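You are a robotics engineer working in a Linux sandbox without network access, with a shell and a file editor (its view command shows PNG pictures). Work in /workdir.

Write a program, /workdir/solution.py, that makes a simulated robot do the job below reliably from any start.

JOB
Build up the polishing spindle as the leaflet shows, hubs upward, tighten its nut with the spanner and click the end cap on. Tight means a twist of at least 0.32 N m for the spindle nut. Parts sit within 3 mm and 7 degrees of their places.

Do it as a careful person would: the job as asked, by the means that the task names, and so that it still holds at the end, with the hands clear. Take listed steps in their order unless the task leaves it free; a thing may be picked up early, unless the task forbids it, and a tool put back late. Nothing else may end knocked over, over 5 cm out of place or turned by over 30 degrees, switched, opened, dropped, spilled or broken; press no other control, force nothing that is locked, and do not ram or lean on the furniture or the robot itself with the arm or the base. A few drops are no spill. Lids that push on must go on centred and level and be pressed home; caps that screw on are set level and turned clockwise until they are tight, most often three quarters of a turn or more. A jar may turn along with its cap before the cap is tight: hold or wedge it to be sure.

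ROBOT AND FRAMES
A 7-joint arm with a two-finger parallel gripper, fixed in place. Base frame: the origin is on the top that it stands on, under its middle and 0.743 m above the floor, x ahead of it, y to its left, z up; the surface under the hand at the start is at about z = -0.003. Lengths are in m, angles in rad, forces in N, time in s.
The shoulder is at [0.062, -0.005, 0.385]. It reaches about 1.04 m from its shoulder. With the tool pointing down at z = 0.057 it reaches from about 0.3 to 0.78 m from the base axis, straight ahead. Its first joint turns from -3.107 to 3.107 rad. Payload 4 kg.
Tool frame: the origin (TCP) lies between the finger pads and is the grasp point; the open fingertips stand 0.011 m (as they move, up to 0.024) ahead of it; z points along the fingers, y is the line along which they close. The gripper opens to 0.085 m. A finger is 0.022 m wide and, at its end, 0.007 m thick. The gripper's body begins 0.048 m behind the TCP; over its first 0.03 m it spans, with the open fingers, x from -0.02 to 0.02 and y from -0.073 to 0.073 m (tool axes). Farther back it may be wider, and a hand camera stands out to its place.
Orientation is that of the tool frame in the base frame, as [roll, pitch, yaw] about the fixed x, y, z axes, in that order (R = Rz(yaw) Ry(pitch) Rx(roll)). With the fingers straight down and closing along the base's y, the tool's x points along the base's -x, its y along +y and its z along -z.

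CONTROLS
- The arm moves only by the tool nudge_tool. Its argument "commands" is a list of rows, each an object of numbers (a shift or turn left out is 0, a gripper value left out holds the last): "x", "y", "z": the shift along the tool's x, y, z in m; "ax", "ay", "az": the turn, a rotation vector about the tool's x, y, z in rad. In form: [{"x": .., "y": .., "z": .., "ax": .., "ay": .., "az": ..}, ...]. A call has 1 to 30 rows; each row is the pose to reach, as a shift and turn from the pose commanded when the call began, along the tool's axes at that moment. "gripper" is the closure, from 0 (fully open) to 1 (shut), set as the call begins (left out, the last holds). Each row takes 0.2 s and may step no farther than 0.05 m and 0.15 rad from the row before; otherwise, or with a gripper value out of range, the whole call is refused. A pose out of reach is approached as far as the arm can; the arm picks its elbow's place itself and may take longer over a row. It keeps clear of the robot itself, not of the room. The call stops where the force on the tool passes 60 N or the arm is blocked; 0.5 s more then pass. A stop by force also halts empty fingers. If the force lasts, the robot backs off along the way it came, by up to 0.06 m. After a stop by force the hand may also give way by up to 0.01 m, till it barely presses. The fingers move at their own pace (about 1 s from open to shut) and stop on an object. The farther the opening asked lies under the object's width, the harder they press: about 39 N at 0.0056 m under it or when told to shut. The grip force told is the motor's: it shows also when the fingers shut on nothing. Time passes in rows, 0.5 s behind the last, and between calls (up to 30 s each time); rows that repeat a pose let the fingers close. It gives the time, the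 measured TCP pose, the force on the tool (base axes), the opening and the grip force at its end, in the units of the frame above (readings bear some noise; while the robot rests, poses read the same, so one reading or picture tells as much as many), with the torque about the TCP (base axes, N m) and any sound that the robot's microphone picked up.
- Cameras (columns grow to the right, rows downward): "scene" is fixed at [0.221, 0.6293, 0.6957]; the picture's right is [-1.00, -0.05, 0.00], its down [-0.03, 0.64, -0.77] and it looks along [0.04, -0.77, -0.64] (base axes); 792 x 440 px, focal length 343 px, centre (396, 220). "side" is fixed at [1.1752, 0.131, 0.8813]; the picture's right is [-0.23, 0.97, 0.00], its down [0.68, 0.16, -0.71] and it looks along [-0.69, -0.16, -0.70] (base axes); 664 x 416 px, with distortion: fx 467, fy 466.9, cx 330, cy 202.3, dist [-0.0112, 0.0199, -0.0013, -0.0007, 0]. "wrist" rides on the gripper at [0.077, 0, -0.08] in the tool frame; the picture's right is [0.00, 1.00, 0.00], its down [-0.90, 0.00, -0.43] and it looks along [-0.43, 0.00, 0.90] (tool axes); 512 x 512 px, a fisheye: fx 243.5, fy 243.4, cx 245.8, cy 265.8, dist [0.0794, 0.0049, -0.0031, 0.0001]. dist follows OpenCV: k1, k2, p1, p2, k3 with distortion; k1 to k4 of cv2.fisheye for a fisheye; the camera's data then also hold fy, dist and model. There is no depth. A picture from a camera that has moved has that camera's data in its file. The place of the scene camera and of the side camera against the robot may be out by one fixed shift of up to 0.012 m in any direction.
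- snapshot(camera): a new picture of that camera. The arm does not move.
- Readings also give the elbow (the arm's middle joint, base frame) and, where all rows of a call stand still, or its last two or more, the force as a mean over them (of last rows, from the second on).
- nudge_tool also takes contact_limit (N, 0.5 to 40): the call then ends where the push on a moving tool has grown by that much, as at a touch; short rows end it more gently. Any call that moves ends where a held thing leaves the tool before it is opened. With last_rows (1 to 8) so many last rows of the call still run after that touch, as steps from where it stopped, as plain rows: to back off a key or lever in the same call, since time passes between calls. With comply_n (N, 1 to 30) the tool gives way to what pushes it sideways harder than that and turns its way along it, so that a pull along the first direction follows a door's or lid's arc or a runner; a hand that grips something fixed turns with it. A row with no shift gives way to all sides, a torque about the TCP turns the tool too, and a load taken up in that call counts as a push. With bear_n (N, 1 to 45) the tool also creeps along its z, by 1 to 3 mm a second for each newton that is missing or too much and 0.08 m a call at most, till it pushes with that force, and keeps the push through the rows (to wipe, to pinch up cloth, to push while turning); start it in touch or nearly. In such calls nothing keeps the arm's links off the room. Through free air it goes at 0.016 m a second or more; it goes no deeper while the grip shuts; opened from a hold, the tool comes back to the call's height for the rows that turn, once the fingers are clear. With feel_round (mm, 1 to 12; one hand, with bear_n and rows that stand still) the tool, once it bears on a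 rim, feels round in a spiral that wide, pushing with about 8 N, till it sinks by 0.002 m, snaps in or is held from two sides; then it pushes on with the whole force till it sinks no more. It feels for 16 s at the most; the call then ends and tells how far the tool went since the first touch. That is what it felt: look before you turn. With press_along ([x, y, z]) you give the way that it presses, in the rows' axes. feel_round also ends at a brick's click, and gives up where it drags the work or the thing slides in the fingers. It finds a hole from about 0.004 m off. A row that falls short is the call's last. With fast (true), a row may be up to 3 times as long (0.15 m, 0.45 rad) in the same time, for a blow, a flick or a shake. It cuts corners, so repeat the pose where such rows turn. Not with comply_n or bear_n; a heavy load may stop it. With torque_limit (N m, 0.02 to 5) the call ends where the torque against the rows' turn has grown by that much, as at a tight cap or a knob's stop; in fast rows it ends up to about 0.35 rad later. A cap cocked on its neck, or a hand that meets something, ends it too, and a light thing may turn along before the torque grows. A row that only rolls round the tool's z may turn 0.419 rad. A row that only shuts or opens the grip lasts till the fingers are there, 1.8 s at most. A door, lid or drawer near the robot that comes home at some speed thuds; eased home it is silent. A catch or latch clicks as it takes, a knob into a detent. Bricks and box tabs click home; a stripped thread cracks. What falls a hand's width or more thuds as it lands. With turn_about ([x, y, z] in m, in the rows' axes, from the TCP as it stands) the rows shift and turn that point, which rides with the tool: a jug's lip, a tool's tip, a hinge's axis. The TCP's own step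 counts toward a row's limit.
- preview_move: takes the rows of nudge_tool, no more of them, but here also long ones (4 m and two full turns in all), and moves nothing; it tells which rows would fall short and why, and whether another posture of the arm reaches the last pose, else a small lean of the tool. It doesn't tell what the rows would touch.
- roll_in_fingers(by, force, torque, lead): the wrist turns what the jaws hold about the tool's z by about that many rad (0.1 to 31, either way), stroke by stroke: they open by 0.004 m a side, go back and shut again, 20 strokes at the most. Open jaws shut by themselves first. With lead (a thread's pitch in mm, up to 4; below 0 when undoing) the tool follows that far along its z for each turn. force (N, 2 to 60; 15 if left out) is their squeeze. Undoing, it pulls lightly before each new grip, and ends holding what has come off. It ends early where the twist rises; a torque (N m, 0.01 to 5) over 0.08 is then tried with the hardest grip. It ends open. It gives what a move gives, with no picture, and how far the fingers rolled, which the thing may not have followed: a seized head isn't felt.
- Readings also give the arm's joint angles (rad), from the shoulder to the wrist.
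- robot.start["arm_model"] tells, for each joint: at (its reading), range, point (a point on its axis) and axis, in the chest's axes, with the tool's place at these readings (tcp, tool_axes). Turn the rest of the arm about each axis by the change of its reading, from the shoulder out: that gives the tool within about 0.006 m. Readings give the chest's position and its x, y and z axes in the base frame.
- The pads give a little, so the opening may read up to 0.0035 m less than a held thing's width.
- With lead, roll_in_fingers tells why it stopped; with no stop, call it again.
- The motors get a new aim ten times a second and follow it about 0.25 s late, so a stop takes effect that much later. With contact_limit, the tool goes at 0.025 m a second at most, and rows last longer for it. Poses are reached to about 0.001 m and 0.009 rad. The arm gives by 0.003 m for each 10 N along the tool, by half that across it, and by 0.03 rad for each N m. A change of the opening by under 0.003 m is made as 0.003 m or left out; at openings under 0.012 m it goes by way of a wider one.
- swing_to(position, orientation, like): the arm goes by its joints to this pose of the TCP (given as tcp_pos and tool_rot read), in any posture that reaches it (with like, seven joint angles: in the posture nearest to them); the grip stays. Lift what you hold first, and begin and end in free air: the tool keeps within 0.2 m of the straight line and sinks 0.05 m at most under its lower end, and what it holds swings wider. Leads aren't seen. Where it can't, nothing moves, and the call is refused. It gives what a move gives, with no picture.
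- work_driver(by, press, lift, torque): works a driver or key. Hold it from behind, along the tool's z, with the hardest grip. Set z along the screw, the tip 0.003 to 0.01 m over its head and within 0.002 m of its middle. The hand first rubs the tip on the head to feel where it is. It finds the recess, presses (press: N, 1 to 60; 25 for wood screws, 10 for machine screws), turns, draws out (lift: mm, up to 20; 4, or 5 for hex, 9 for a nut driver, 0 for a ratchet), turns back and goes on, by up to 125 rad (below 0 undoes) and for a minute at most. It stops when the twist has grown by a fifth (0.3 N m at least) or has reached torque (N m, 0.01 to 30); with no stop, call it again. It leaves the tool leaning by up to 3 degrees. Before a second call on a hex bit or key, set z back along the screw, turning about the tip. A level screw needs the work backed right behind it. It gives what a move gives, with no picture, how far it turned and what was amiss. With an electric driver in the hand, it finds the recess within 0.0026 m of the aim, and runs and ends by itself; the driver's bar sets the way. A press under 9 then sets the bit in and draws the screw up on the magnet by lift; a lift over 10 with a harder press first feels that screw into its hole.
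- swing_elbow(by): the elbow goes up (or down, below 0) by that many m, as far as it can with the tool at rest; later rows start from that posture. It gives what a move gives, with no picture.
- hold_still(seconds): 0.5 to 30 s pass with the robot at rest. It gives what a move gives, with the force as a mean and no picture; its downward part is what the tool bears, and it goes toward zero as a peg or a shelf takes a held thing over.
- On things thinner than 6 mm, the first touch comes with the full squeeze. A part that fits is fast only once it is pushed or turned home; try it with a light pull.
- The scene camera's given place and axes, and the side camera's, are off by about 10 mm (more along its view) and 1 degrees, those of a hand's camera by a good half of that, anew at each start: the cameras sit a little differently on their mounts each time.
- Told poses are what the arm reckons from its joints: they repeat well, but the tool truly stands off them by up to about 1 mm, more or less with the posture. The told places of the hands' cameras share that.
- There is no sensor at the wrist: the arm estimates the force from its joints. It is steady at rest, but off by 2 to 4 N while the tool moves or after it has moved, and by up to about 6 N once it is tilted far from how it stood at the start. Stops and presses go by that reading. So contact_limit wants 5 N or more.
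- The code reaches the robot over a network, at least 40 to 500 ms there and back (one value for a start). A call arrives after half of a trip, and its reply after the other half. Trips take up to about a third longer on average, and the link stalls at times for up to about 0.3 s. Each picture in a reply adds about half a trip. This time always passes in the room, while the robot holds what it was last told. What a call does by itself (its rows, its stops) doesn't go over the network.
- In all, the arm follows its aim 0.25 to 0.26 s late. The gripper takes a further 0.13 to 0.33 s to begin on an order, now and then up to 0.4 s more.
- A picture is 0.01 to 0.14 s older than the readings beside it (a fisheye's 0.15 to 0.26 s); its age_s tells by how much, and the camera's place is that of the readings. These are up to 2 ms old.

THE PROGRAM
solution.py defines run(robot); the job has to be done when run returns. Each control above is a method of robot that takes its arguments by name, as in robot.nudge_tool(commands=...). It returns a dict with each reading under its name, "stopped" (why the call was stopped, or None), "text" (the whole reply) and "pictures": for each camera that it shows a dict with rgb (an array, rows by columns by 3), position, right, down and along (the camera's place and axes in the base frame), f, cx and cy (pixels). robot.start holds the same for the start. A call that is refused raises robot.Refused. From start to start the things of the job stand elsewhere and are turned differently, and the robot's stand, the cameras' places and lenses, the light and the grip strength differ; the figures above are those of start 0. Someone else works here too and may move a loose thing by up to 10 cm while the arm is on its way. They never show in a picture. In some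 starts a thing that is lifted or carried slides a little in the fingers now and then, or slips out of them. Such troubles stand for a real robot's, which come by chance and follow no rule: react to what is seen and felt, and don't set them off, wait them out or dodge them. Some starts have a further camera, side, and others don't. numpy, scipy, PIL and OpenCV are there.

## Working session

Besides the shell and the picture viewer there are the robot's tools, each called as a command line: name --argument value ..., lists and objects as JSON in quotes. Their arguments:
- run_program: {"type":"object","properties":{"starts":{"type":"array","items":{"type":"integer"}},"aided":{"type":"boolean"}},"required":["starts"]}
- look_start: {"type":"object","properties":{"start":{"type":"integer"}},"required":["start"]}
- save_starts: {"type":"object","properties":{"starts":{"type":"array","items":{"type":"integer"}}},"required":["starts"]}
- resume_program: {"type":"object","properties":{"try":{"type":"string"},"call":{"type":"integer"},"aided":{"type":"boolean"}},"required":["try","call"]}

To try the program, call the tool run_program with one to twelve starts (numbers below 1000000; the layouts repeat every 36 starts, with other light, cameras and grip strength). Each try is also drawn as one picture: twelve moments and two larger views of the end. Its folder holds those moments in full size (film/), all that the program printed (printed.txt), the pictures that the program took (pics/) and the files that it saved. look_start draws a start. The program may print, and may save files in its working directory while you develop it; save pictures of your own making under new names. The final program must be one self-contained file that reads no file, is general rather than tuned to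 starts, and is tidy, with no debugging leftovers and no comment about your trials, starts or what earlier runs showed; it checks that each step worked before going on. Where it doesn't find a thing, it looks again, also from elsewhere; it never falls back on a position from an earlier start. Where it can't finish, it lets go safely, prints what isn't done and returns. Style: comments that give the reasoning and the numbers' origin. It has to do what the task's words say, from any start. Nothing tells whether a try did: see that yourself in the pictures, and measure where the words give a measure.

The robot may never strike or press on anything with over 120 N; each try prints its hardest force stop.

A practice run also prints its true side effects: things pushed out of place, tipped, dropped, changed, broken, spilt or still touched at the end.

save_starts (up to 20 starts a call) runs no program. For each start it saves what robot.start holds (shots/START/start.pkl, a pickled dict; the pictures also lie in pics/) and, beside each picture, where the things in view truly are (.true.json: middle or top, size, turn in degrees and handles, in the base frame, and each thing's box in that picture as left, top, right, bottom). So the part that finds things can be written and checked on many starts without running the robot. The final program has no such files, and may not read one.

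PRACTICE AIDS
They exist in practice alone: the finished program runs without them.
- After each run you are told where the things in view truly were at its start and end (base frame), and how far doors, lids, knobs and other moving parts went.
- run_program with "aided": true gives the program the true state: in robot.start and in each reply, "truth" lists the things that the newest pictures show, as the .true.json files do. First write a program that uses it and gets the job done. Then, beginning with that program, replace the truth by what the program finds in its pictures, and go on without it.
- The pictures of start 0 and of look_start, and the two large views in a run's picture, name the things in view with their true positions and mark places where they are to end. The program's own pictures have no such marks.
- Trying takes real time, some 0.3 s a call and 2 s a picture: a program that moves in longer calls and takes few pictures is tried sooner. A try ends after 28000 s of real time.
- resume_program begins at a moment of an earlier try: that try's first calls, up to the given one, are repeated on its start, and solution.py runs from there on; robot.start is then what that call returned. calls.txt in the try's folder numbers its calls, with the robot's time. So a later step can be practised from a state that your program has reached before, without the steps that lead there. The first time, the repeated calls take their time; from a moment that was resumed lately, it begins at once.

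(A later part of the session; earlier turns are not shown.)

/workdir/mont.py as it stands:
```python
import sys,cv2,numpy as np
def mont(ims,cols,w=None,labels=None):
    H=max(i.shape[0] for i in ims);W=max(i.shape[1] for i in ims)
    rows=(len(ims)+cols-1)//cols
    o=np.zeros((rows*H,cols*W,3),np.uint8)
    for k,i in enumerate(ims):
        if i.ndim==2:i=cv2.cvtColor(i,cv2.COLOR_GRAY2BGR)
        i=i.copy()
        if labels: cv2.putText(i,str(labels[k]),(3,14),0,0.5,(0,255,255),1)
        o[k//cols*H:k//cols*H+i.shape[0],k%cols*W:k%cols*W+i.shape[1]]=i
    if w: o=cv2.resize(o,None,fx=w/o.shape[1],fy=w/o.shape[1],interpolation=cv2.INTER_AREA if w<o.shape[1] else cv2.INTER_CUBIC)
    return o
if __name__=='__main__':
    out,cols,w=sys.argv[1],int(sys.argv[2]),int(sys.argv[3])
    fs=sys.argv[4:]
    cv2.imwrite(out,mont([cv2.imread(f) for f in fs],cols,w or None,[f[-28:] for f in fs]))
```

```bash
cd /workdir && ls && ls src dev runs && wc -l src/*.py dev/*.py && cat src/00_head.py src/05_things.py src/10_kin.py src/12_hand.py
```

```text
dev
mont.py
pics
runs
shots
solution.py
src
start0
tab.py
tmp
dev:
base0.py
cam.py
e1.py
e2.py
e3.py
e4.py
e5.py
e6.py
lib.py
model0.py
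stats.py
t1.py
t2.py

runs:
003_start3
004_start0
005_start0
006_start0
008_start0
008_start3
008_start9
009_start0
010_start0
011_start0
012_start0

src:
00_head.py
05_things.py
10_kin.py
12_hand.py
20_view.py
40_room.py
   65 src/00_head.py
   40 src/05_things.py
   63 src/10_kin.py
  118 src/12_hand.py
  166 src/20_view.py
  180 src/40_room.py
   50 dev/base0.py
   23 dev/cam.py
   20 dev/e1.py
   13 dev/e2.py
   30 dev/e3.py
   61 dev/e4.py
   21 dev/e5.py
   11 dev/e6.py
   12 dev/lib.py
    1 dev/model0.py
   23 dev/stats.py
   25 dev/t1.py
   17 dev/t2.py
  939 total
"""Build up the polishing spindle, tighten its nut with the spanner, click the cap on."""
from collections import namedtuple

import cv2
import numpy as np
from scipy import ndimage
from scipy.optimize import least_squares
from scipy.spatial.transform import Rotation

UP = np.array([0.0, 0.0, 1.0])


class Trouble(Exception):
    """A step did not work out."""


# ---------------------------------------------------------------- geometry

def turn(vector):
    """Rotation matrix (or a stack of them) of a rotation vector."""
    return Rotation.from_rotvec(vector).as_matrix()


def turn_vector(matrix):
    return Rotation.from_matrix(matrix).as_rotvec()


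def about(axis, angle):
    """Rotation about coordinate axis 0, 1 or 2; angle may be an array."""
    return turn(np.multiply.outer(angle, np.eye(3)[axis]))


def level(angle):
    """Level unit vector(s) with this bearing."""
    angle = np.asarray(angle, float)
    return np.stack([np.cos(angle), np.sin(angle), 0 * angle], -1)


def bearing(vector):
    return np.arctan2(vector[..., 1], vector[..., 0])


def length(vector):
    return np.linalg.norm(vector, axis=-1)


def apart(a, b):
    """Distance as seen from above."""
    return length(np.asarray(a)[..., :2] - np.asarray(b)[..., :2])


def wrap(angle, period=2 * np.pi):
    return (angle + period / 2) % period - period / 2


def at_height(point, z):
    return np.array([point[0], point[1], z])


def hand_axes(heading, lean):
    """Tool axes with level jaws. The camera is on the side of the heading; with lean > 0 the
    fingers point that way too, which brings the camera on top."""
    return about(2, heading) @ about(1, -np.asarray(lean, float)) @ np.diag([1.0, -1.0, -1.0])


# ---------------------------------------------------------------- the things
# Sizes and colours of the kit, as measured in calibrated pictures of the wrist camera.

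# radius, height: the top face, whose side is where the part is gripped (a wheel's hub).
# rim, rim_height: the widest portion. tint: the top's colour against the bench, see View.
Kind = namedtuple("Kind", "name radius height rim rim_height tint")
COLLAR = Kind("shaft collar", 0.019, 0.012, 0.019, 0.012, (-1.0, -0.15, -0.2))
FLANGE = Kind("flange", 0.026, 0.009, 0.026, 0.009, (0.54, -0.15, -0.2))
SPACER = Kind("spacer", 0.012, 0.018, 0.012, 0.018, (0.25, 0.03, 0.62))
WASHER = Kind("thrust washer", 0.015, 0.008, 0.015, 0.008, (-0.04, 0.09, 0.66))
FELT = Kind("felt wheel", 0.02, 0.028, 0.048, 0.016, (0.43, 0.07, 0.13))
BRUSH = Kind("brush wheel", 0.02, 0.028, 0.05, 0.016, (-0.09, 0.83, -0.14))
MOP = Kind("mop wheel", 0.02, 0.028, 0.05, 0.016, (-0.04, -0.49, -0.7))
NUT = Kind("spindle nut", 0.0095, 0.010, 0.011, 0.010, (0.15, -0.12, -0.17))
CAP = Kind("end cap", 0.011, 0.019, 0.011, 0.019, (0.0, 0.68, 0.38))
KINDS = [COLLAR, FLANGE, SPACER, WASHER, FELT, BRUSH, MOP, NUT, CAP]
WHEELS = [FELT, BRUSH, MOP]
BORE = 0.0064

# Steps 2 to 14 of the leaflet; 15 is the nut and 16 the cap.
STACK = [COLLAR, FLANGE, FELT, FLANGE, SPACER, FLANGE, BRUSH, FLANGE, SPACER,
         FLANGE, MOP, FLANGE, WASHER]

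# The spindle, with heights over the bench.
PLATE_HALF, PLATE_TOP = 0.055, 0.010
BOLT_CIRCLE, BOLT_TOP = 0.0594, 0.014
SEAT_RADIUS, SEAT = 0.014, 0.030
THREAD_TOP, TIP = 0.233, 0.248

# The leaflet is a board that leans back from its lower edge.
BOARD_HALF, BOARD_TOP, BOARD_LEAN = 0.21, 0.265, 0.55


class Part:
    """A loose part; place is the middle of its underside."""

    def __init__(self, kind, place, angle=0.0):
        self.kind, self.place, self.angle = kind, np.array(place, float), angle


# ---------------------------------------------------------------- the arm

class Kinematics:
    """The arm as robot.start describes it. All methods take stacks of postures or poses."""

    def __init__(self, start):
        model = start["arm_model"]
        chest, axes = np.array(start["chest position"]), np.array(start["chest axes"])
        self.at, self.range = np.array(model["at"]), np.array(model["range"])
        self.points = np.array(model["point"]) @ axes + chest
        self.axes = np.array(model["axis"]) @ axes
        self.axes /= length(self.axes)[:, None]
        self.tcp = np.array(model["tcp"]) @ axes + chest
        self.tool = turn(turn_vector((np.array(model["tool_axes"]) @ axes).T))
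        self.shoulder = at_height(self.points[0], self.points[1, 2])
        self.upper = length(self.points[3] - self.points[1])
        self.fore = length(self.points[5] - self.points[3])
        self.hand = length(self.tcp - self.points[5])

    def forward(self, q):
        """TCP, tool axes, and a point and an axis for each joint."""
        R, shift = np.tile(np.eye(3), (len(q), 1, 1)), np.zeros((len(q), 3))
        points, axes = [], []
        for point, axis, change in zip(self.points, self.axes, (q - self.at).T):
            points.append(R @ point + shift)
            axes.append(R @ axis)
            R = R @ turn(np.outer(change, axis))
            shift = points[-1] - R @ point
        return R @ self.tcp + shift, R @ self.tool, np.stack(points, 1), np.stack(axes, 1)

    def follow(self, q, p, R):
        """The postures nearest to q that reach the poses, and which of them are usable."""
        q = q.copy()
        for _ in range(10):
            tcp, tool, points, axes = self.forward(q)
            error = np.hstack([p - tcp, 0.3 * turn_vector(R @ tool.transpose(0, 2, 1))])
            if np.abs(error).max() < 1e-4:
                break
            Jt = np.dstack([np.cross(axes, tcp[:, None] - points), 0.3 * axes])
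            damped = Jt.transpose(0, 2, 1) @ Jt + 1e-4 * np.eye(6)
            step = (Jt @ np.linalg.solve(damped, error[..., None]))[..., 0]
            q += step / np.maximum(1, np.abs(step).max(1) / 0.4)[:, None]
        # The margin to the joint ends leaves room for corrections made on the spot.
        inside = (q > self.range[:, 0] + 0.07) & (q < self.range[:, 1] - 0.07)
        return q, (length(error) < 1e-3) & inside.all(1)

    def postures(self, p, R, wrist):
        """Elbow-up postures for the poses; wrist (+1 or -1) is the sign of the wrist's bend."""
        reach = p - self.hand * R[:, :, 2] - self.shoulder
        a, b = self.upper, self.fore
        q = np.zeros((len(p), 7))
        q[:, 0] = bearing(reach)
        q[:, 3] = np.arccos(np.clip((length(reach) ** 2 - a * a - b * b) / (2 * a * b), -1, 0.999))
        q[:, 1] = (np.arctan2(length(reach[:, :2]), reach[:, 2])
                   - np.arctan2(b * np.sin(q[:, 3]), a + b * np.cos(q[:, 3])))
        forearm = about(2, q[:, 0]) @ about(1, q[:, 1] + q[:, 3])
        rest = forearm.transpose(0, 2, 1) @ R @ np.diag([-1.0, -1.0, 1.0])
        q[:, 4] = -np.arctan2(wrist * rest[:, 1, 2], wrist * rest[:, 0, 2])
        q[:, 5] = wrist * np.arccos(np.clip(rest[:, 2, 2], -1, 1))
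        q[:, 6] = -np.arctan2(wrist * rest[:, 2, 1], -wrist * rest[:, 2, 0])
        return self.follow(q, p, R)


def fingertip(opening):
    """How far the fingertips stand ahead of the TCP (found by touching a flat top)."""
    return np.interp(opening, [0, 0.017, 0.034, 0.051, 0.060, 0.0685, 0.0853],
                     [0.0238, 0.0242, 0.0233, 0.0210, 0.0191, 0.0168, 0.0108])


def box_of_balls(x, y, z, radius):
    """Balls (x, y, z, radius) that fill a box with these spans."""
    def ticks(low, high):
        if high - low <= 2 * radius:
            return [(low + high) / 2]
        return np.linspace(low + radius, high - radius, int(np.ceil((high - low) / (2 * radius))))
    return np.array([(a, b, c, radius) for a in ticks(*x) for b in ticks(*y) for c in ticks(*z)])


def hand_balls(opening):
    """The hand's outline in tool axes."""
    y, tip = opening / 2, fingertip(opening)
    finger = np.vstack([
        box_of_balls((-0.011, 0.011), (y, y + 0.008), (tip - 0.03, tip), 0.004),
        box_of_balls((-0.008, 0.008), (y + 0.004, y + 0.014), (tip - 0.04, tip - 0.006), 0.005),
        box_of_balls((-0.018, 0.018), (y, y + 0.03), (tip - 0.06, tip - 0.038), 0.011),
        box_of_balls((-0.02, 0.02), (0, 0.063 + y / 4), (-0.09, -0.04), 0.013)])
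    return np.vstack([
        finger, finger * [1, -1, 1, 1],
        box_of_balls((-0.056, -0.032), (-0.02, 0.02), (-0.113, -0.075), 0.007),   # rear box
        box_of_balls((0.035, 0.078), (-0.047, 0.047), (-0.162, -0.133), 0.015),   # wrist module
        [(0.083, 0, -0.092, 0.018), (0.055, 0, -0.105, 0.013)],                   # camera, bracket
        [(0, 0, z, 0.043) for z in np.arange(-0.125, -0.3, -0.03)]])


class Arm:
    """The robot's controls, with poses in the base frame."""

    def __init__(self, robot):
        self.robot = robot
        self.kin = Kinematics(robot.start)
        self.reply = robot.start
        self.aim, self.aim_axes = self.place, self.axes

    @property
    def place(self):
        return np.array(self.reply["tcp_pos"])

    @property
    def axes(self):
        return Rotation.from_euler("xyz", self.reply["tool_rot"]).as_matrix()

    @property
    def joints(self):
        return np.array(self.reply["joint angles"])

    @property
    def opening(self):
        return self.reply["opening"]

    @property
    def force(self):
        return np.array(self.reply.get("mean force", self.reply["wrist_force"]))

    def call(self, control, **arguments):
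        """A control after which the tool's aim is simply where it stands."""
        self.reply = getattr(self.robot, control)(**arguments)
        self.aim, self.aim_axes = self.place, self.axes
        return self.reply

    def through(self, poses, **options):
        """Run one row for each pose; tells whether it got to the end."""
        for first in range(0, len(poses), 30):
            batch = poses[first:first + 30]
            rows = [dict(zip(("x", "y", "z", "ax", "ay", "az"),
                             np.r_[(p - self.aim) @ self.aim_axes, turn_vector(self.aim_axes.T @ R)].tolist()))
                    for p, R in batch]
            reply = self.call("nudge_tool", commands=rows, **options)
            if reply["stopped"] or "out of reach" in reply["text"]:
                return False
            if "comply_n" not in options and "bear_n" not in options:
                self.aim, self.aim_axes = batch[-1]
        return True

    def line(self, place, axes=None, step=0.02, rest=0, **options):
        """Go straight to a pose, and stand there for rest rows."""
        way = np.asarray(place, float) - self.aim
        swing = turn_vector(self.aim_axes.T @ (self.aim_axes if axes is None else axes))
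        count = int(max(length(way) / step, length(swing) / 0.1)) + 1
        shares = np.minimum(np.arange(1, count + 1 + rest) / count, 1)
        return self.through([(self.aim + s * way, self.aim_axes @ turn(s * swing)) for s in shares], **options)

    def shift(self, way, **options):
        return self.line(self.aim + way, **options)

    def jaws(self, opening):
        self.line(self.aim, gripper=float(np.clip(1 - opening / 0.0855, 0, 1)))

    def rest(self):
        self.reply = self.robot.hold_still(seconds=0.5)

    def swing(self, q, splits=3):
        """Go straight through joint space, in pieces where swing_to won't take it whole."""
        start = self.joints
        tcp, tool, _, _ = self.kin.forward(np.linspace(start, q, 9))
        direct = length(tcp - np.linspace(tcp[0], tcp[-1], 9)).max() < 0.15
        if direct or not splits:
            try:
                reply = self.call("swing_to", position=tcp[-1].tolist(), like=q.tolist(),
                                  orientation=Rotation.from_matrix(tool[-1]).as_euler("xyz").tolist())
            except self.robot.Refused as refusal:
                if not splits:
                    raise Trouble(f"the arm refuses a swing: {refusal}")
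            else:
                if reply["stopped"]:
                    raise Trouble(f"a swing ended early: {reply['stopped']}")
                self.aim, self.aim_axes = tcp[-1], tool[-1]
                return
        self.swing((start + q) / 2, splits - 1)
        self.swing(q, splits - 1)
```

```bash
cd /workdir && cat src/20_view.py src/40_room.py
```

```text
# ---------------------------------------------------------------- pictures

def pixels(image, uv):
    """The image's values at (column, row) places of any shape."""
    flat = np.asarray(uv, np.float32).reshape(len(uv), -1, 2)
    values = cv2.remap(image, flat, None, cv2.INTER_LINEAR)
    return values.reshape(uv.shape[:-1] + image.shape[2:])


class View:
    """A picture of the wrist camera.

    mount is the correction to the camera's told place (a shift and a rotation vector in its own
    axes). All views share the one array, so each calibration improves the older ones too.
    tint holds log brightness, log red/green and log green/blue, each less that of the bench's
    wood nearby, which takes out exposure, colour cast and uneven light."""

    def __init__(self, picture, mount):
        self.mount = mount
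        self.told_place = np.array(picture["position"])
        self.told_axes = np.column_stack([picture[k] for k in ("right", "down", "along")])
        self.focal = np.array([picture["f"], picture["fy"]])
        self.centre = np.array([picture["cx"], picture["cy"]])
        self.dist = np.array(picture["dist"], float)
        rgb = cv2.GaussianBlur(np.asarray(picture["rgb"], np.float32), (0, 0), 0.7)
        v, u = np.indices(rgb.shape[:2]) - self.centre[::-1, None, None]
        self.lit = (np.hypot(u, v) < 1.14 * self.focal[0]).astype(np.float32)
        # The open hand fills the picture from just below its middle, but for a gap.
        self.clear = self.lit * ((v < 25) | ((np.abs(u) < 55) & (v < 125)))

        log = np.log(rgb + 4)
        tint = np.dstack([log.mean(2), log[..., 0] - log[..., 1], log[..., 1] - log[..., 2]])
        smooth = cv2.GaussianBlur(tint, (0, 0), 1.2)
        # The finger links are a neutral grey; the wood is redder than they by this much.
        links = (v > 150) & (v < 215) & (np.abs(np.abs(u) - 135) < 30)
        hue = np.median(smooth[links], 0)[1:] + [0.145, 0.24]
        for width in (1.5, 1.0, 1.0):
            wood = (length((smooth[..., 1:] - hue) / [0.06, 0.09]) < width) & (self.lit > 0)
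            if wood.sum() > 500:
                hue = np.median(smooth[wood], 0)[1:]
        usual = np.r_[np.median(tint[wood if wood.any() else links, 0]), hue].astype(np.float32)
        self.wood = wood.astype(np.float32)
        weight = cv2.blur(self.wood, (91, 91))[..., None] + 0.02
        local = usual + cv2.blur((tint - usual) * self.wood[..., None], (91, 91)) / weight
        self.tint = tint - local
        even = rgb / np.exp(usual[0])
        self.slope_u = cv2.Scharr(even, -1, 1, 0, scale=1 / 32)
        self.slope_v = cv2.Scharr(even, -1, 0, 1, scale=1 / 32)

    @property
    def place(self):
        return self.told_place + self.told_axes @ self.mount[:3]

    @property
    def axes(self):
        return self.told_axes @ turn(self.mount[3:])

    def project(self, points):
        local = (points - self.place) @ self.axes
        off = length(local[..., :2]) + 1e-9
        angle = np.minimum(np.arctan2(off, local[..., 2]), 1.6)
        bent = angle * np.polyval(np.r_[self.dist[::-1], 1], angle ** 2)
        return self.centre + self.focal * local[..., :2] * (bent / off)[..., None]

    def ray(self, uv):
        flat = (np.asarray(uv, float) - self.centre) / self.focal
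        angle = bent = length(flat) + 1e-9
        for _ in range(12):
            angle = bent / np.polyval(np.r_[self.dist[::-1], 1], angle ** 2)
        local = np.concatenate([flat * (np.sin(angle) / bent)[..., None], np.cos(angle)[..., None]], -1)
        return local @ self.axes.T

    def on_level(self, uv, z):
        """Where the pixels' rays meet the level plane at height z."""
        ray = self.ray(uv)
        return self.place + ray * (z - self.place[2]) / np.minimum(ray[..., 2:], -1e-3)

    def pixel_size(self, points):
        """How much of a level surface at these points one pixel covers, at worst."""
        way = self.place - points
        return length(way) ** 2 / np.maximum(way[..., 2], 1e-3) / self.focal[0]

    def sees(self, points):
        return pixels(self.clear, self.project(np.atleast_2d(points))) > 0.5

    def likeness(self, tint, spread=None):
        """1 where a pixel has this tint, falling to 0 well before that of the wood."""
        if spread is None:
            hue = 0.045 + 0.22 * np.hypot(*tint[1:])
            spread = (0.35, hue, hue)
        off = (self.tint - np.float32(tint)) / np.float32(spread)
        return np.exp(-0.5 * (off ** 2).sum(2)) * self.lit

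    def edge(self, uv, normal):
        """How strongly the colour changes across the normals."""
        return length(pixels(self.slope_u, uv) * normal[..., :1] + pixels(self.slope_v, uv) * normal[..., 1:])

    def match(self, centre, outline, reach):
        """Lay an outline (points about centre, and their tangents) on the picture's edges.

        It is tried at every shift within reach (m), then fitted to a fraction of a pixel.
        Gives centre's pixel, the size against the expected one, and the share that lies on edges."""
        points, tangents = outline
        middle, uv = self.project(centre), self.project(centre + points)
        along = self.project(centre + points + 1e-4 * tangents) - uv
        normal = along[:, ::-1] * [1, -1] / length(along)[:, None]
        n = int(np.ceil(reach * self.focal[0] / length(centre - self.place)))
        shifts = np.mgrid[-n:n + 1, -n:n + 1].reshape(2, -1).T
        votes = self.edge(uv + shifts[:, None], normal)
        shift = shifts[(votes / (votes + 0.12)).sum(1).argmax()]

        steps = np.arange(-2, 2.01, 0.25)
        rows = np.arange(len(uv))
        effect = np.column_stack([normal, ((uv - middle) * normal).sum(1)])
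        fit = np.r_[shift, 0.0]
        for _ in range(2):
            now = uv + fit[:2] + fit[2] * (uv - middle)
            profile = self.edge(now[:, None] + steps[:, None] * normal[:, None], normal[:, None])
            peak = profile.argmax(1)
            crest = np.maximum(profile - 0.75 * profile[rows, peak, None], 0) + 1e-9
            crest *= np.abs(steps - steps[peak, None]) <= 1
            found = (crest * steps).sum(1) / crest.sum(1)
            sure = np.minimum(profile[rows, peak] / 0.1, 1) ** 2 * (np.abs(steps[peak]) < 2)
            change = np.zeros(3)
            for scatter in (1.5, 0.8, 0.5, 0.5):
                weight = sure / (1 + ((found - effect @ change) / scatter) ** 2)
                change = np.linalg.solve(effect.T * weight @ effect + np.diag([0.05, 0.05, 20]),
                                         effect.T * weight @ found)
            fit += change
        return Match(middle + fit[:2], 1 + fit[2], weight.mean())


Match = namedtuple("Match", "pixel size share")


def circle(radius, count=48, z=0.0):
    angles = np.arange(count) * 2 * np.pi / count
    return radius * level(angles) + z * UP, level(angles + np.pi / 2)


def hexagon(half_width, angle):
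    """A nut's flats; angle is the bearing that one of them faces."""
    faces = np.repeat(angle + np.arange(6) * np.pi / 3, 6)
    along = np.tile(np.linspace(-0.42, 0.42, 6), 6)[:, None]
    tangents = level(faces + np.pi / 2)
    return half_width * (level(faces) + along * tangents), tangents


def joined(*outlines):
    return tuple(np.vstack(side) for side in zip(*outlines))


def grid(centre, half, step, z):
    """A level square of points; rows run along y and columns along x."""
    ticks = np.arange(-int(half / step), int(half / step) + 1) * step
    x, y = np.meshgrid(centre[0] + ticks, centre[1] + ticks)
    return np.dstack([x, y, np.full_like(x, z)])


def ring_mean(image, inner, outer, step):
    """Mean of a top view over a ring about each of its points."""
    r = length(grid((0, 0), outer + step, step, 0))
    kernel = np.clip((outer - r) / step + 0.5, 0, 1) * np.clip((r - inner) / step + 0.5, 0, 1)
    return cv2.filter2D(image, -1, kernel / kernel.sum())


# ---------------------------------------------------------------- room to move

def solid(centre, half, top, angle=0.0, rounding=0.0, bottom=-1.0):
    """An upright box, or with half = (0, 0) and a rounding, a cylinder."""
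    return (centre[0], centre[1], half[0], half[1], angle, rounding, bottom, top)


# The robot's own stand: plate, pedestal, pole and the column up to the shoulder.
STAND = [solid((0.02, 0.038), (0.107, 0.175), 0.113, bottom=0.07),
         solid((0.04, 0), (0, 0), 0.08, rounding=0.1),
         solid((-0.05, 0.17), (0, 0), 2.0, rounding=0.04)]
COLUMN = solid((0.06, 0), (0, 0), 0.44, rounding=0.06)


def gaps(balls, solids):
    """Least distance between each set of balls (sets, balls, 4) and the solids."""
    least = np.full(len(balls), 1.0)
    x, y, z, radius = np.float32(balls).transpose(2, 0, 1)
    for cx, cy, half_x, half_y, angle, rounding, bottom, top in np.float32(solids):
        c, s = np.cos(angle), np.sin(angle)
        u = np.abs((x - cx) * c + (y - cy) * s) - half_x
        v = np.abs((y - cy) * c - (x - cx) * s) - half_y
        beside = np.hypot(np.maximum(u, 0), np.maximum(v, 0)) - rounding
        over = np.maximum(z - top, bottom - z)
        least = np.minimum(least, (np.hypot(np.maximum(beside, 0), np.maximum(over, 0)) - radius).min(1))
    return least


def placed(balls, p, R):
    """Balls given in tool axes, at each of the tool's poses."""
    centres = p[:, None] + balls[:, :3] @ R.transpose(0, 2, 1)
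    return np.dstack([centres, np.broadcast_to(balls[:, 3], centres.shape[:2])])


class Room:
    """What stands where, and ways for the arm between these things."""

    def __init__(self, kin):
        self.kin = kin
        self.z = -0.005            # the bench lies within a centimetre under the base's origin
        self.parts = []
        self.spindle = None        # foot of its axis
        self.plate_angle = 0.0
        self.stack = []            # kinds that are on it
        self.spanner = None        # middle and bearing of its ring
        self.board = None          # middle of the leaflet's lower edge and bearing of its back
        self.walls = []            # (outward normal, offset)
        self.edges = []            # the same for the bench's four sides
        self.random = np.random.default_rng(0)

    @property
    def stack_top(self):
        return self.spindle[2] + SEAT + sum(kind.height for kind in self.stack)

    def solids(self, but=None, shaft=True):
        def disc(place, radius, top):
            return solid(place, (0, 0), top, rounding=radius)

        found = list(STAND)
        for part in self.parts:
            if part is not but:
                found.append(disc(part.place, part.kind.rim, part.place[2] + part.kind.rim_height))
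                if part.kind in WHEELS:
                    found.append(disc(part.place, part.kind.radius, part.place[2] + part.kind.height))
        if self.spindle is not None:
            found.append(solid(self.spindle, (PLATE_HALF - 0.008,) * 2, self.z + BOLT_TOP, self.plate_angle, 0.008))
            if shaft:
                found.append(disc(self.spindle, 0.03, self.z + SEAT))
                found.append(disc(self.spindle, 0.006, self.z + TIP))
                tops = self.z + SEAT + np.cumsum([kind.height for kind in self.stack])
                found += [disc(self.spindle, rim, top) for rim, top in
                          {kind.rim: top for kind, top in zip(self.stack, tops)}.items()]
        if self.spanner is not None and self.spanner is not but:
            found.append(solid(self.spanner[0], (0.11, 0.005), self.z + 0.02, self.spanner[1], 0.016))
            found.append(solid(self.spanner[0], (0.051, 0.03), self.z + 0.012, self.spanner[1]))
        if self.board is not None:
            edge, back = self.board
            for top in np.linspace(0.045, BOARD_TOP, 6):     # steps that cover the slope
                front = (top - 0.045) * BOARD_LEAN - 0.01
                found.append(solid(edge + level(back) * (front + 0.2) / 2,
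                                   ((0.2 - front) / 2, BOARD_HALF + 0.015), self.z + top + 0.005, back))
        return found

    def hand_gap(self, p, R, balls, solids):
        return gaps(placed(balls, p, R), solids + [COLUMN])

    def arm_gap(self, q, solids):
        """Room round the links from the elbow to the wrist; the joints are the thick places."""
        points = self.kin.forward(q)[2]
        shares = np.linspace(0, 1, 9)
        centres = points[:, 3, None] + shares[:, None] * (points[:, 5] - points[:, 3])[:, None]
        radii = np.interp(shares, [0, 0.25, 0.5, 0.7, 1], [0.072, 0.065, 0.048, 0.045, 0.058])
        least = gaps(np.dstack([centres, np.broadcast_to(radii, centres.shape[:2])]), solids + [COLUMN])
        for normal, offset in self.walls + [(-UP, -self.z)]:
            least = np.minimum(least, (offset - centres @ normal - radii).min(1))
        return least

    def gap(self, q, balls, solids):
        """Room round the whole arm, with balls for the hand and what it holds."""
        p, R, _, _ = self.kin.forward(q)
        hand = placed(balls, p, R)
        least = np.minimum(self.arm_gap(q, solids), gaps(hand, solids + [COLUMN]))
        for normal, offset in self.walls + [(-UP, -self.z)]:
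            least = np.minimum(least, (offset - hand[..., :3] @ normal - hand[..., 3]).min(1))
        return least

    def inside_bench(self, points):
        """How far points lie inside the bench's outline."""
        return np.min([offset - points @ normal for normal, offset in self.edges] or
                      [np.ones(points.shape[:-1])], 0)

    def route(self, start, goal, balls, loaded=False):
        """Postures that lead from start to goal with room to spare, by up to two on the way."""
        kin, solids = self.kin, self.solids()
        ends = np.array([start, goal])
        end_places, end_gaps = kin.forward(ends)[0], self.gap(ends, balls, solids)

        def free(a, b, over_bench):
            rough = kin.forward(np.linspace(a, b, 8))[0]
            count = int(max(length(np.diff(rough, axis=0)).sum() / 0.015, np.abs(a - b).max() / 0.1)) + 3
            q = np.linspace(a, b, count)
            places = kin.forward(q)[0]
            if over_bench and self.inside_bench(places).min() < min(0.03, *self.inside_bench(end_places)) - 0.01:
                return False
            # 25 mm all round, except near an end that has less itself.
            wanted = np.minimum(0.025, (end_gaps - 0.004 - 0.15 * np.abs(end_gaps)
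                                        + 0.08 * length(places[:, None] - end_places)).min(1))
            return all((self.gap(q[part], balls, solids) > wanted[part]).all()
                       for part in (slice(2, None, 4), slice(None)))

        shares, heights = np.meshgrid([0, 0.3, 0.7, 1], [0.16, 0.31, 0.38, 0.48])
        seeds = start + shares.reshape(-1, 1) * (goal - start)
        p, R, _, _ = kin.forward(seeds)
        p[:, 2] = heights.ravel()
        wrist = p - kin.hand * R[:, :, 2] - kin.shoulder
        spare = np.sqrt(np.maximum((0.98 * (kin.upper + kin.fore)) ** 2 - wrist[:, 2] ** 2, 0.01))
        p -= level(bearing(wrist)) * np.maximum(length(wrist[:, :2]) - spare, 0)[:, None]
        raised = kin.follow(seeds, p, R)[0]
        for attempt, scatter in enumerate((0, 0.15, 0.3, 0, 0.2, 0.4, 0.6)):
            stops = np.clip(raised + self.random.normal(0, 1, raised.shape) * scatter,
                            kin.range[:, 0] + 0.1, kin.range[:, 1] - 0.1)
            nodes = np.vstack([ends, stops[self.gap(stops, balls, solids) > 0.025]])
            places = kin.forward(nodes)[0]
            cost = np.abs(nodes[:, None] - nodes).max(2) + 3 * length(places[:, None] - places) + 0.5
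            middle = range(2, len(nodes))
            ways = [(0, 1)] + [(0, a, 1) for a in middle] + [(0, a, b, 1) for a in middle for b in middle if a != b]
            known = {}
            for legs in sorted((list(zip(way, way[1:])) for way in ways), key=lambda legs: sum(cost[l] for l in legs)):
                if not all(known.get(leg, True) for leg in legs):
                    continue
                for a, b in legs:
                    if (a, b) not in known:
                        # What is carried stays over the bench where that can be done.
                        known[a, b] = free(nodes[a], nodes[b], loaded and attempt < 3)
                    if not known[a, b]:
                        break
                else:
                    return [nodes[b] for _, b in legs]
        raise Trouble("no clear way for the arm")

    def postures(self, p, R, others=()):
        """All usable postures for a stack of poses, from which the tool can also go straight to
        each of the stacks of places in others. Gives the poses' indices and the postures there."""
        index = np.tile(np.arange(len(p)), 2)
        q, good = (np.concatenate(both) for both in zip(*(self.kin.postures(p, R, w) for w in (1, -1))))
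        index, chain = index[good], q[good][:, None]
        for places in others:
            if not len(index):
                break
            q, good = self.kin.follow(chain[:, -1], places[index], R[index])
            good &= np.abs(q - chain[:, -1]).max(1) < 1.0
            index, chain = index[good], np.concatenate([chain, q[:, None]], 1)[good]
        return index, chain

    def strain(self, chain):
        """A cost for postures near the joints' ends."""
        margin = np.minimum(chain - self.kin.range[:, 0], self.kin.range[:, 1] - chain)
        return 4 * np.maximum(0.4 - margin, 0).sum(2).max(1)
```

```bash
cd /workdir && cat dev/lib.py dev/e4.py dev/e5.py dev/t1.py dev/t2.py
```

```text
import glob,pickle,json,sys,time
sys.path.insert(0,'/workdir')
from mont import mont
for _f in sorted(glob.glob('/workdir/src/*.py')): exec(compile(open(_f).read(),_f,'exec'))
np.set_printoptions(suppress=True,precision=4,linewidth=200)
def pic(path):
    d=json.load(open(path[:-4]+'.json')); d['rgb']=cv2.imread(path)[...,::-1].copy(); return d
def mkview(p,mount):
    v=View(p,mount); v.bgr=np.ascontiguousarray(p['rgb'][...,::-1]); return v
def ortho(v,c,half,step,z=None):
    uv=v.project(grid(c,half,step,c[2] if z is None else z)).astype(np.float32)
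    return cv2.remap(v.bgr,uv,None,cv2.INTER_CUBIC)
import time
LEAN=np.radians(54)
def grip_point(lean,width):
    """Where the middle of a part's grip lies in tool axes (level of the pads' lowest corner)."""
    t=np.maximum(np.abs(lean),1e-6); h=.005
    ahead=(np.minimum(h/np.tan(t),.022*np.cos(t)-(h-.022*np.sin(t))*np.tan(t))-h*np.tan(t))/2
    s=np.where(lean<0,-1,1)
    return np.stack([s*(-.011+ahead*np.cos(t)),0*t,fingertip(width)+ahead*np.sin(t)],-1)
def say(a,tag):
    r=a.reply; extra=[l for l in r['text'].split('\n') if l.split(':')[0] not in ('t','tcp_pos','tool_rot','wrist_force','ft_torque','opening','grip_force','joint angles','elbow','chest position','chest axes','mean force') and 'joints allow' not in l and 'changed by as much' not in l]
    print(f"{tag} t={r['t']} p={r['tcp_pos']} F={r['wrist_force']} T={r['ft_torque']} o={r['opening']} g={r['grip_force']}",'STOP' if r['stopped'] else '',*[e[:260] for e in extra])
def setup(robot):
    a=Arm(robot); room=Room(a.kin); room.z=-.0034
    room.spindle=np.array([.4338,.0422,room.z]); room.plate_angle=np.radians(6.4+45)
    room.spanner=(np.array([.129,.289,0]),np.radians(39)); room.board=(np.array([.49,-.34,0]),np.arctan2(-.85,-.53))
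    return a,room
def goto(a,room,q,extra=None):
    b=hand_balls(a.opening); b=b if extra is None else np.vstack([b,extra]); t=time.time()
    w=room.route(a.joints,q,b); print(' route',len(w),round(time.time()-t,1))
    for x in w: a.swing(x)
def pick(a,room,part,leans,heads=np.radians(np.arange(0,360,10))):
    k=part.kind; w=2*k.radius-.002; wo=w+.018
    H,Ln=[x.ravel() for x in np.meshgrid(heads,leans)]
    R=hand_axes(H,Ln); floor=part.place+UP*((k.rim_height if k in WHEELS else 0)+.001)
    g=grip_point(Ln,w); p=floor-np.einsum('nij,nj->ni',R,g)
    hover=p+.03*UP-.03*R[:,:,2]
    i,ch=room.postures(hover,R,[p]); S=room.solids(part)
    hg=np.min([room.hand_gap(p[i]+s*(hover-p)[i],R[i],hand_balls(wo),S) for s in (0,.3,1)],0); ag=room.arm_gap(ch[:,1],S)
    cost=room.strain(ch)+300*np.maximum(.012-hg,0)+100*np.maximum(.03-ag,0)+.2*np.abs(ch[:,0]-a.joints).max(1)
    b=cost.argmin(); j=i[b]; print(k.name,len(i),'head',np.degrees(H[j]).round(),'gaps',hg[b].round(3),ag[b].round(3),ch[b,1].round(2))
    a.jaws(wo); goto(a,room,ch[b,0]); a.rest(); a.robot.snapshot(camera='wrist')
    a.line(p[j]+.016*UP); a.line(p[j]-.012*UP,step=.003,contact_limit=6); say(a,' touch')
    z=a.place[2]+(fingertip(w)-fingertip(wo))*np.cos(Ln[j])+.001; print('  dz',z-p[j,2])
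    a.line(at_height(p[j],z),R[j]); a.jaws(w-.008); say(a,' grip')
    held=(part.place+UP*(z-p[j,2])*(k not in WHEELS)-a.place)@a.axes; held[1]=0
    a.line(a.aim+.015*UP);a.line(hover[j]); say(a,' lifted')
    return held,Ln[j]
def thread(a,room,k,held,lean):
    H=np.radians(np.arange(0,360,10)); R=hand_axes(H,lean+0*H)
    top=room.spindle+UP*(TIP+.02)-R@held; low=at_height(room.spindle,room.stack_top)-R@held
    i,ch=room.postures(top,R,[(top+low)/2,low,low-.06*R[:,:,2]]); S=room.solids(shaft=False)
    hg=room.hand_gap(low[i],R[i],hand_balls(.07),S); ag=room.arm_gap(ch[:,2],S)
    cost=room.strain(ch)+300*np.maximum(.012-hg,0)+100*np.maximum(.03-ag,0)+.5*np.abs(ch[:,0]-a.joints).max(1)
    b=cost.argmin(); j=i[b]; print(' place head',np.degrees(H[j]).round(),ch[b,0].round(2),ch[b,2].round(2))
    ex=np.array([np.r_[held+(level(t)*(k.rim-.008)+.008*UP)@R[j],.01] for t in np.arange(12)*np.pi/6])
    goto(a,room,ch[b,0],ex); a.line(top[j]-.014*UP,rest=2); say(a,' above');a.robot.snapshot(camera='wrist')
    a.line(low[j]-.005*UP,step=.01,contact_limit=10); say(a,' down'); print('  short',(a.place-low[j]).round(4),a.joints)
    return low[j],R[j]
def run(robot):
    a,room=setup(robot); KN={k.name:k for k in KINDS}
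    room.parts=[Part(KN[t['name']],at_height(t['centre'],room.z),np.radians(t['yaw'])) for t in robot.start['truth'] if t['name'] in KN]
    for n,k in enumerate(STACK):
        part=max((p for p in room.parts if p.kind is k),key=lambda p:apart(p.place,a.kin.shoulder))
        held,lean=pick(a,room,part,[LEAN]); room.parts.remove(part)
        low,R=thread(a,room,k,held,lean)
        for _ in range(3):
            if a.place[2]-low[2]<.004: break
            a.line(at_height(a.aim,low[2]-.005),step=.01,contact_limit=14,comply_n=4); say(a,' down2'); print('  short',(a.place-low).round(4))
        robot.snapshot(camera='wrist')
        a.jaws(2*k.radius+.012); a.shift(-.06*R[:,2]); room.stack.append(k)
        r=robot.snapshot(camera='wrist'); print([(t['name'],t['centre'],t['foot_top_z'],t['tilt']) for t in r['truth'] if apart(t['centre'],room.spindle)<.03][-1:])
import pickle
LEAN=np.radians(56)
def fix(robot):
    print(list(robot.start))
    if 'arm_model' not in robot.start: robot.start['arm_model']=MODEL
def run(robot):
    fix(robot)
    a,room=setup(robot); KN={k.name:k for k in KINDS}; say(a,'start')
    a.jaws(.085); a.shift(.1*UP)
    T=robot.snapshot(camera='scene')['truth']
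    room.parts=[Part(KN[t['name']],at_height(t['centre'],room.z),np.radians(t['yaw'])) for t in T if t['name'] in KN and t['centre'][2]<.02]
    room.stack=STACK[:7]
    for n,k in enumerate(STACK[7:]):
        part=max((p for p in room.parts if p.kind is k),key=lambda p:apart(p.place,a.kin.shoulder))
        held,lean=pick(a,room,part,[LEAN]); room.parts.remove(part)
        low,R=thread(a,room,k,held,lean)
        a.jaws(2*k.radius+.012); a.shift(-.06*R[:,2]); room.stack.append(k)
    part=[p for p in room.parts if p.kind is NUT][0]
    held,lean=pick(a,room,part,[0.],part.angle+np.pi/2+np.arange(6)*np.pi/3); room.parts.remove(part)
    low,R=thread(a,room,NUT,held,lean)
    a.rest();say(a,'rest'); robot.snapshot(camera='wrist'); a.rest()
from lib import *
mount=np.zeros(6)
L=pickle.load(open('../runs/008_start0/log.pkl','rb'))
T=L[0][1]['truth']; V=[mkview(l[2],mount) for l in L]
L4=pickle.load(open('../runs/004_start0/log.pkl','rb')); N={l[0]:mkview(l[1]['pictures']['wrist'],mount) for l in L4 if 'wrist' in l[1]['pictures']}
V+=[N[k] for k in ('sp0','sp1','sp2','sp3','cap','fl')]
F=np.array([at_height(t['centre'],.006) for t in T if t['name']=='flange'])
for it in range(3):
    obs=[]
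    for v in V:
        for j,p in enumerate(F if it==0 else P):
            if v.sees(p)[0] and v.pixel_size(p)<.0028:
                m=v.match(p,joined(circle(.026),circle(.0064,24)),.015 if it==0 else .004)
                if m.share>.7: obs.append((v,j,m))
    def res(x):
        mount[:]=x[:6]; P=np.c_[x[7:].reshape(-1,2),np.full(6,x[6])]
        return np.concatenate([(v.project(P[j])-m.pixel)*length(P[j]-v.place)/243.5*1e3 for v,j,m in obs])
    r=least_squares(res,np.r_[mount,.006,F[:,:2].ravel()],x_scale=.001,loss='soft_l1'); x=r.x; res(x); P=np.c_[x[7:].reshape(-1,2),np.full(6,x[6])]
    print(len(obs),mount,x[6],r.fun.std(),((P-F)*1e3).round(1)[:,:2].ravel(),np.median([m.size for _,_,m in obs]))
e=r.fun.reshape(-1,2)
for v in V: print(np.mean([e[i] for i,o in enumerate(obs) if o[0] is v],0).round(2),end=' ')
if __name__=='__main__':
    g=lambda n:[t['centre'] for t in T if t['name']==n]
    ims=[ortho(N['sp2'],g('mop wheel')[0],.06,.0003,.025),ortho(N['sp1'],g('brush wheel')[0],.06,.0003,.025),ortho(N['sp1'],g('felt wheel')[0],.06,.0003,.025),ortho(N['sp1'],[.436,.035],.08,.0004,.008),ortho(N['sp3'],[.436,.035],.08,.0004,.008),ortho(N['span0'],[.129,.289],.12,.0006,.013),ortho(N['span1'],[.129,.289],.12,.0006,.013),ortho(N['nut'],[.345,.385],.02,.0001,.0065)]
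    cv2.imwrite('../tmp/a.png',mont(ims,4))
from t1 import *
print()
# bolts
B=np.array([[.436+(x-200)*.0004,.035+(y-200)*.0004,.01] for x,y in [(210,70),(47,202),(177,367),(340,235)]])
for b in B:
    obs=[(v,m) for v in V if v.sees(b)[0] and v.pixel_size(b)<.002 for m in [v.match(b,circle(.0052,24),.004)] if m.share>.6]
    r=least_squares(lambda p:np.concatenate([v.project(p)-m.pixel for v,m in obs]),b,loss='soft_l1',x_scale=.001); b[:]=r.x; print(len(obs),b,r.fun.std())
c=B.mean(0);print(c)
def side(v,c,z0,z1,half,step):
    u=level(bearing(c-v.place)+np.pi/2)
    S,Z=np.meshgrid(np.arange(-half,half,step),np.arange(z1,z0,-step))
    im=cv2.remap(v.bgr,v.project(at_height(c,0)+S[...,None]*u+Z[...,None]*UP).astype(np.float32),None,cv2.INTER_CUBIC)
    for z in np.arange(np.ceil(z0*100)/100,z1,.01): y=int((z1-z)/step); cv2.line(im,(0,y),(60,y),(0,255,0)); cv2.putText(im,'%.2f'%z,(0,y-2),0,.4,(0,255,0))
    im[::4,im.shape[1]//2]=(0,0,255)
    return im
if __name__=='__main__':
    cv2.imwrite('../tmp/a.png',mont([side(N['sp2'],c,.195,.265,.02,.00012),side(N['sp1'],c,.195,.265,.02,.00012),side(N['sp3'],c,-.01,.06,.02,.00012),side(N['cap'],c,-.01,.06,.02,.00012)],4))
```

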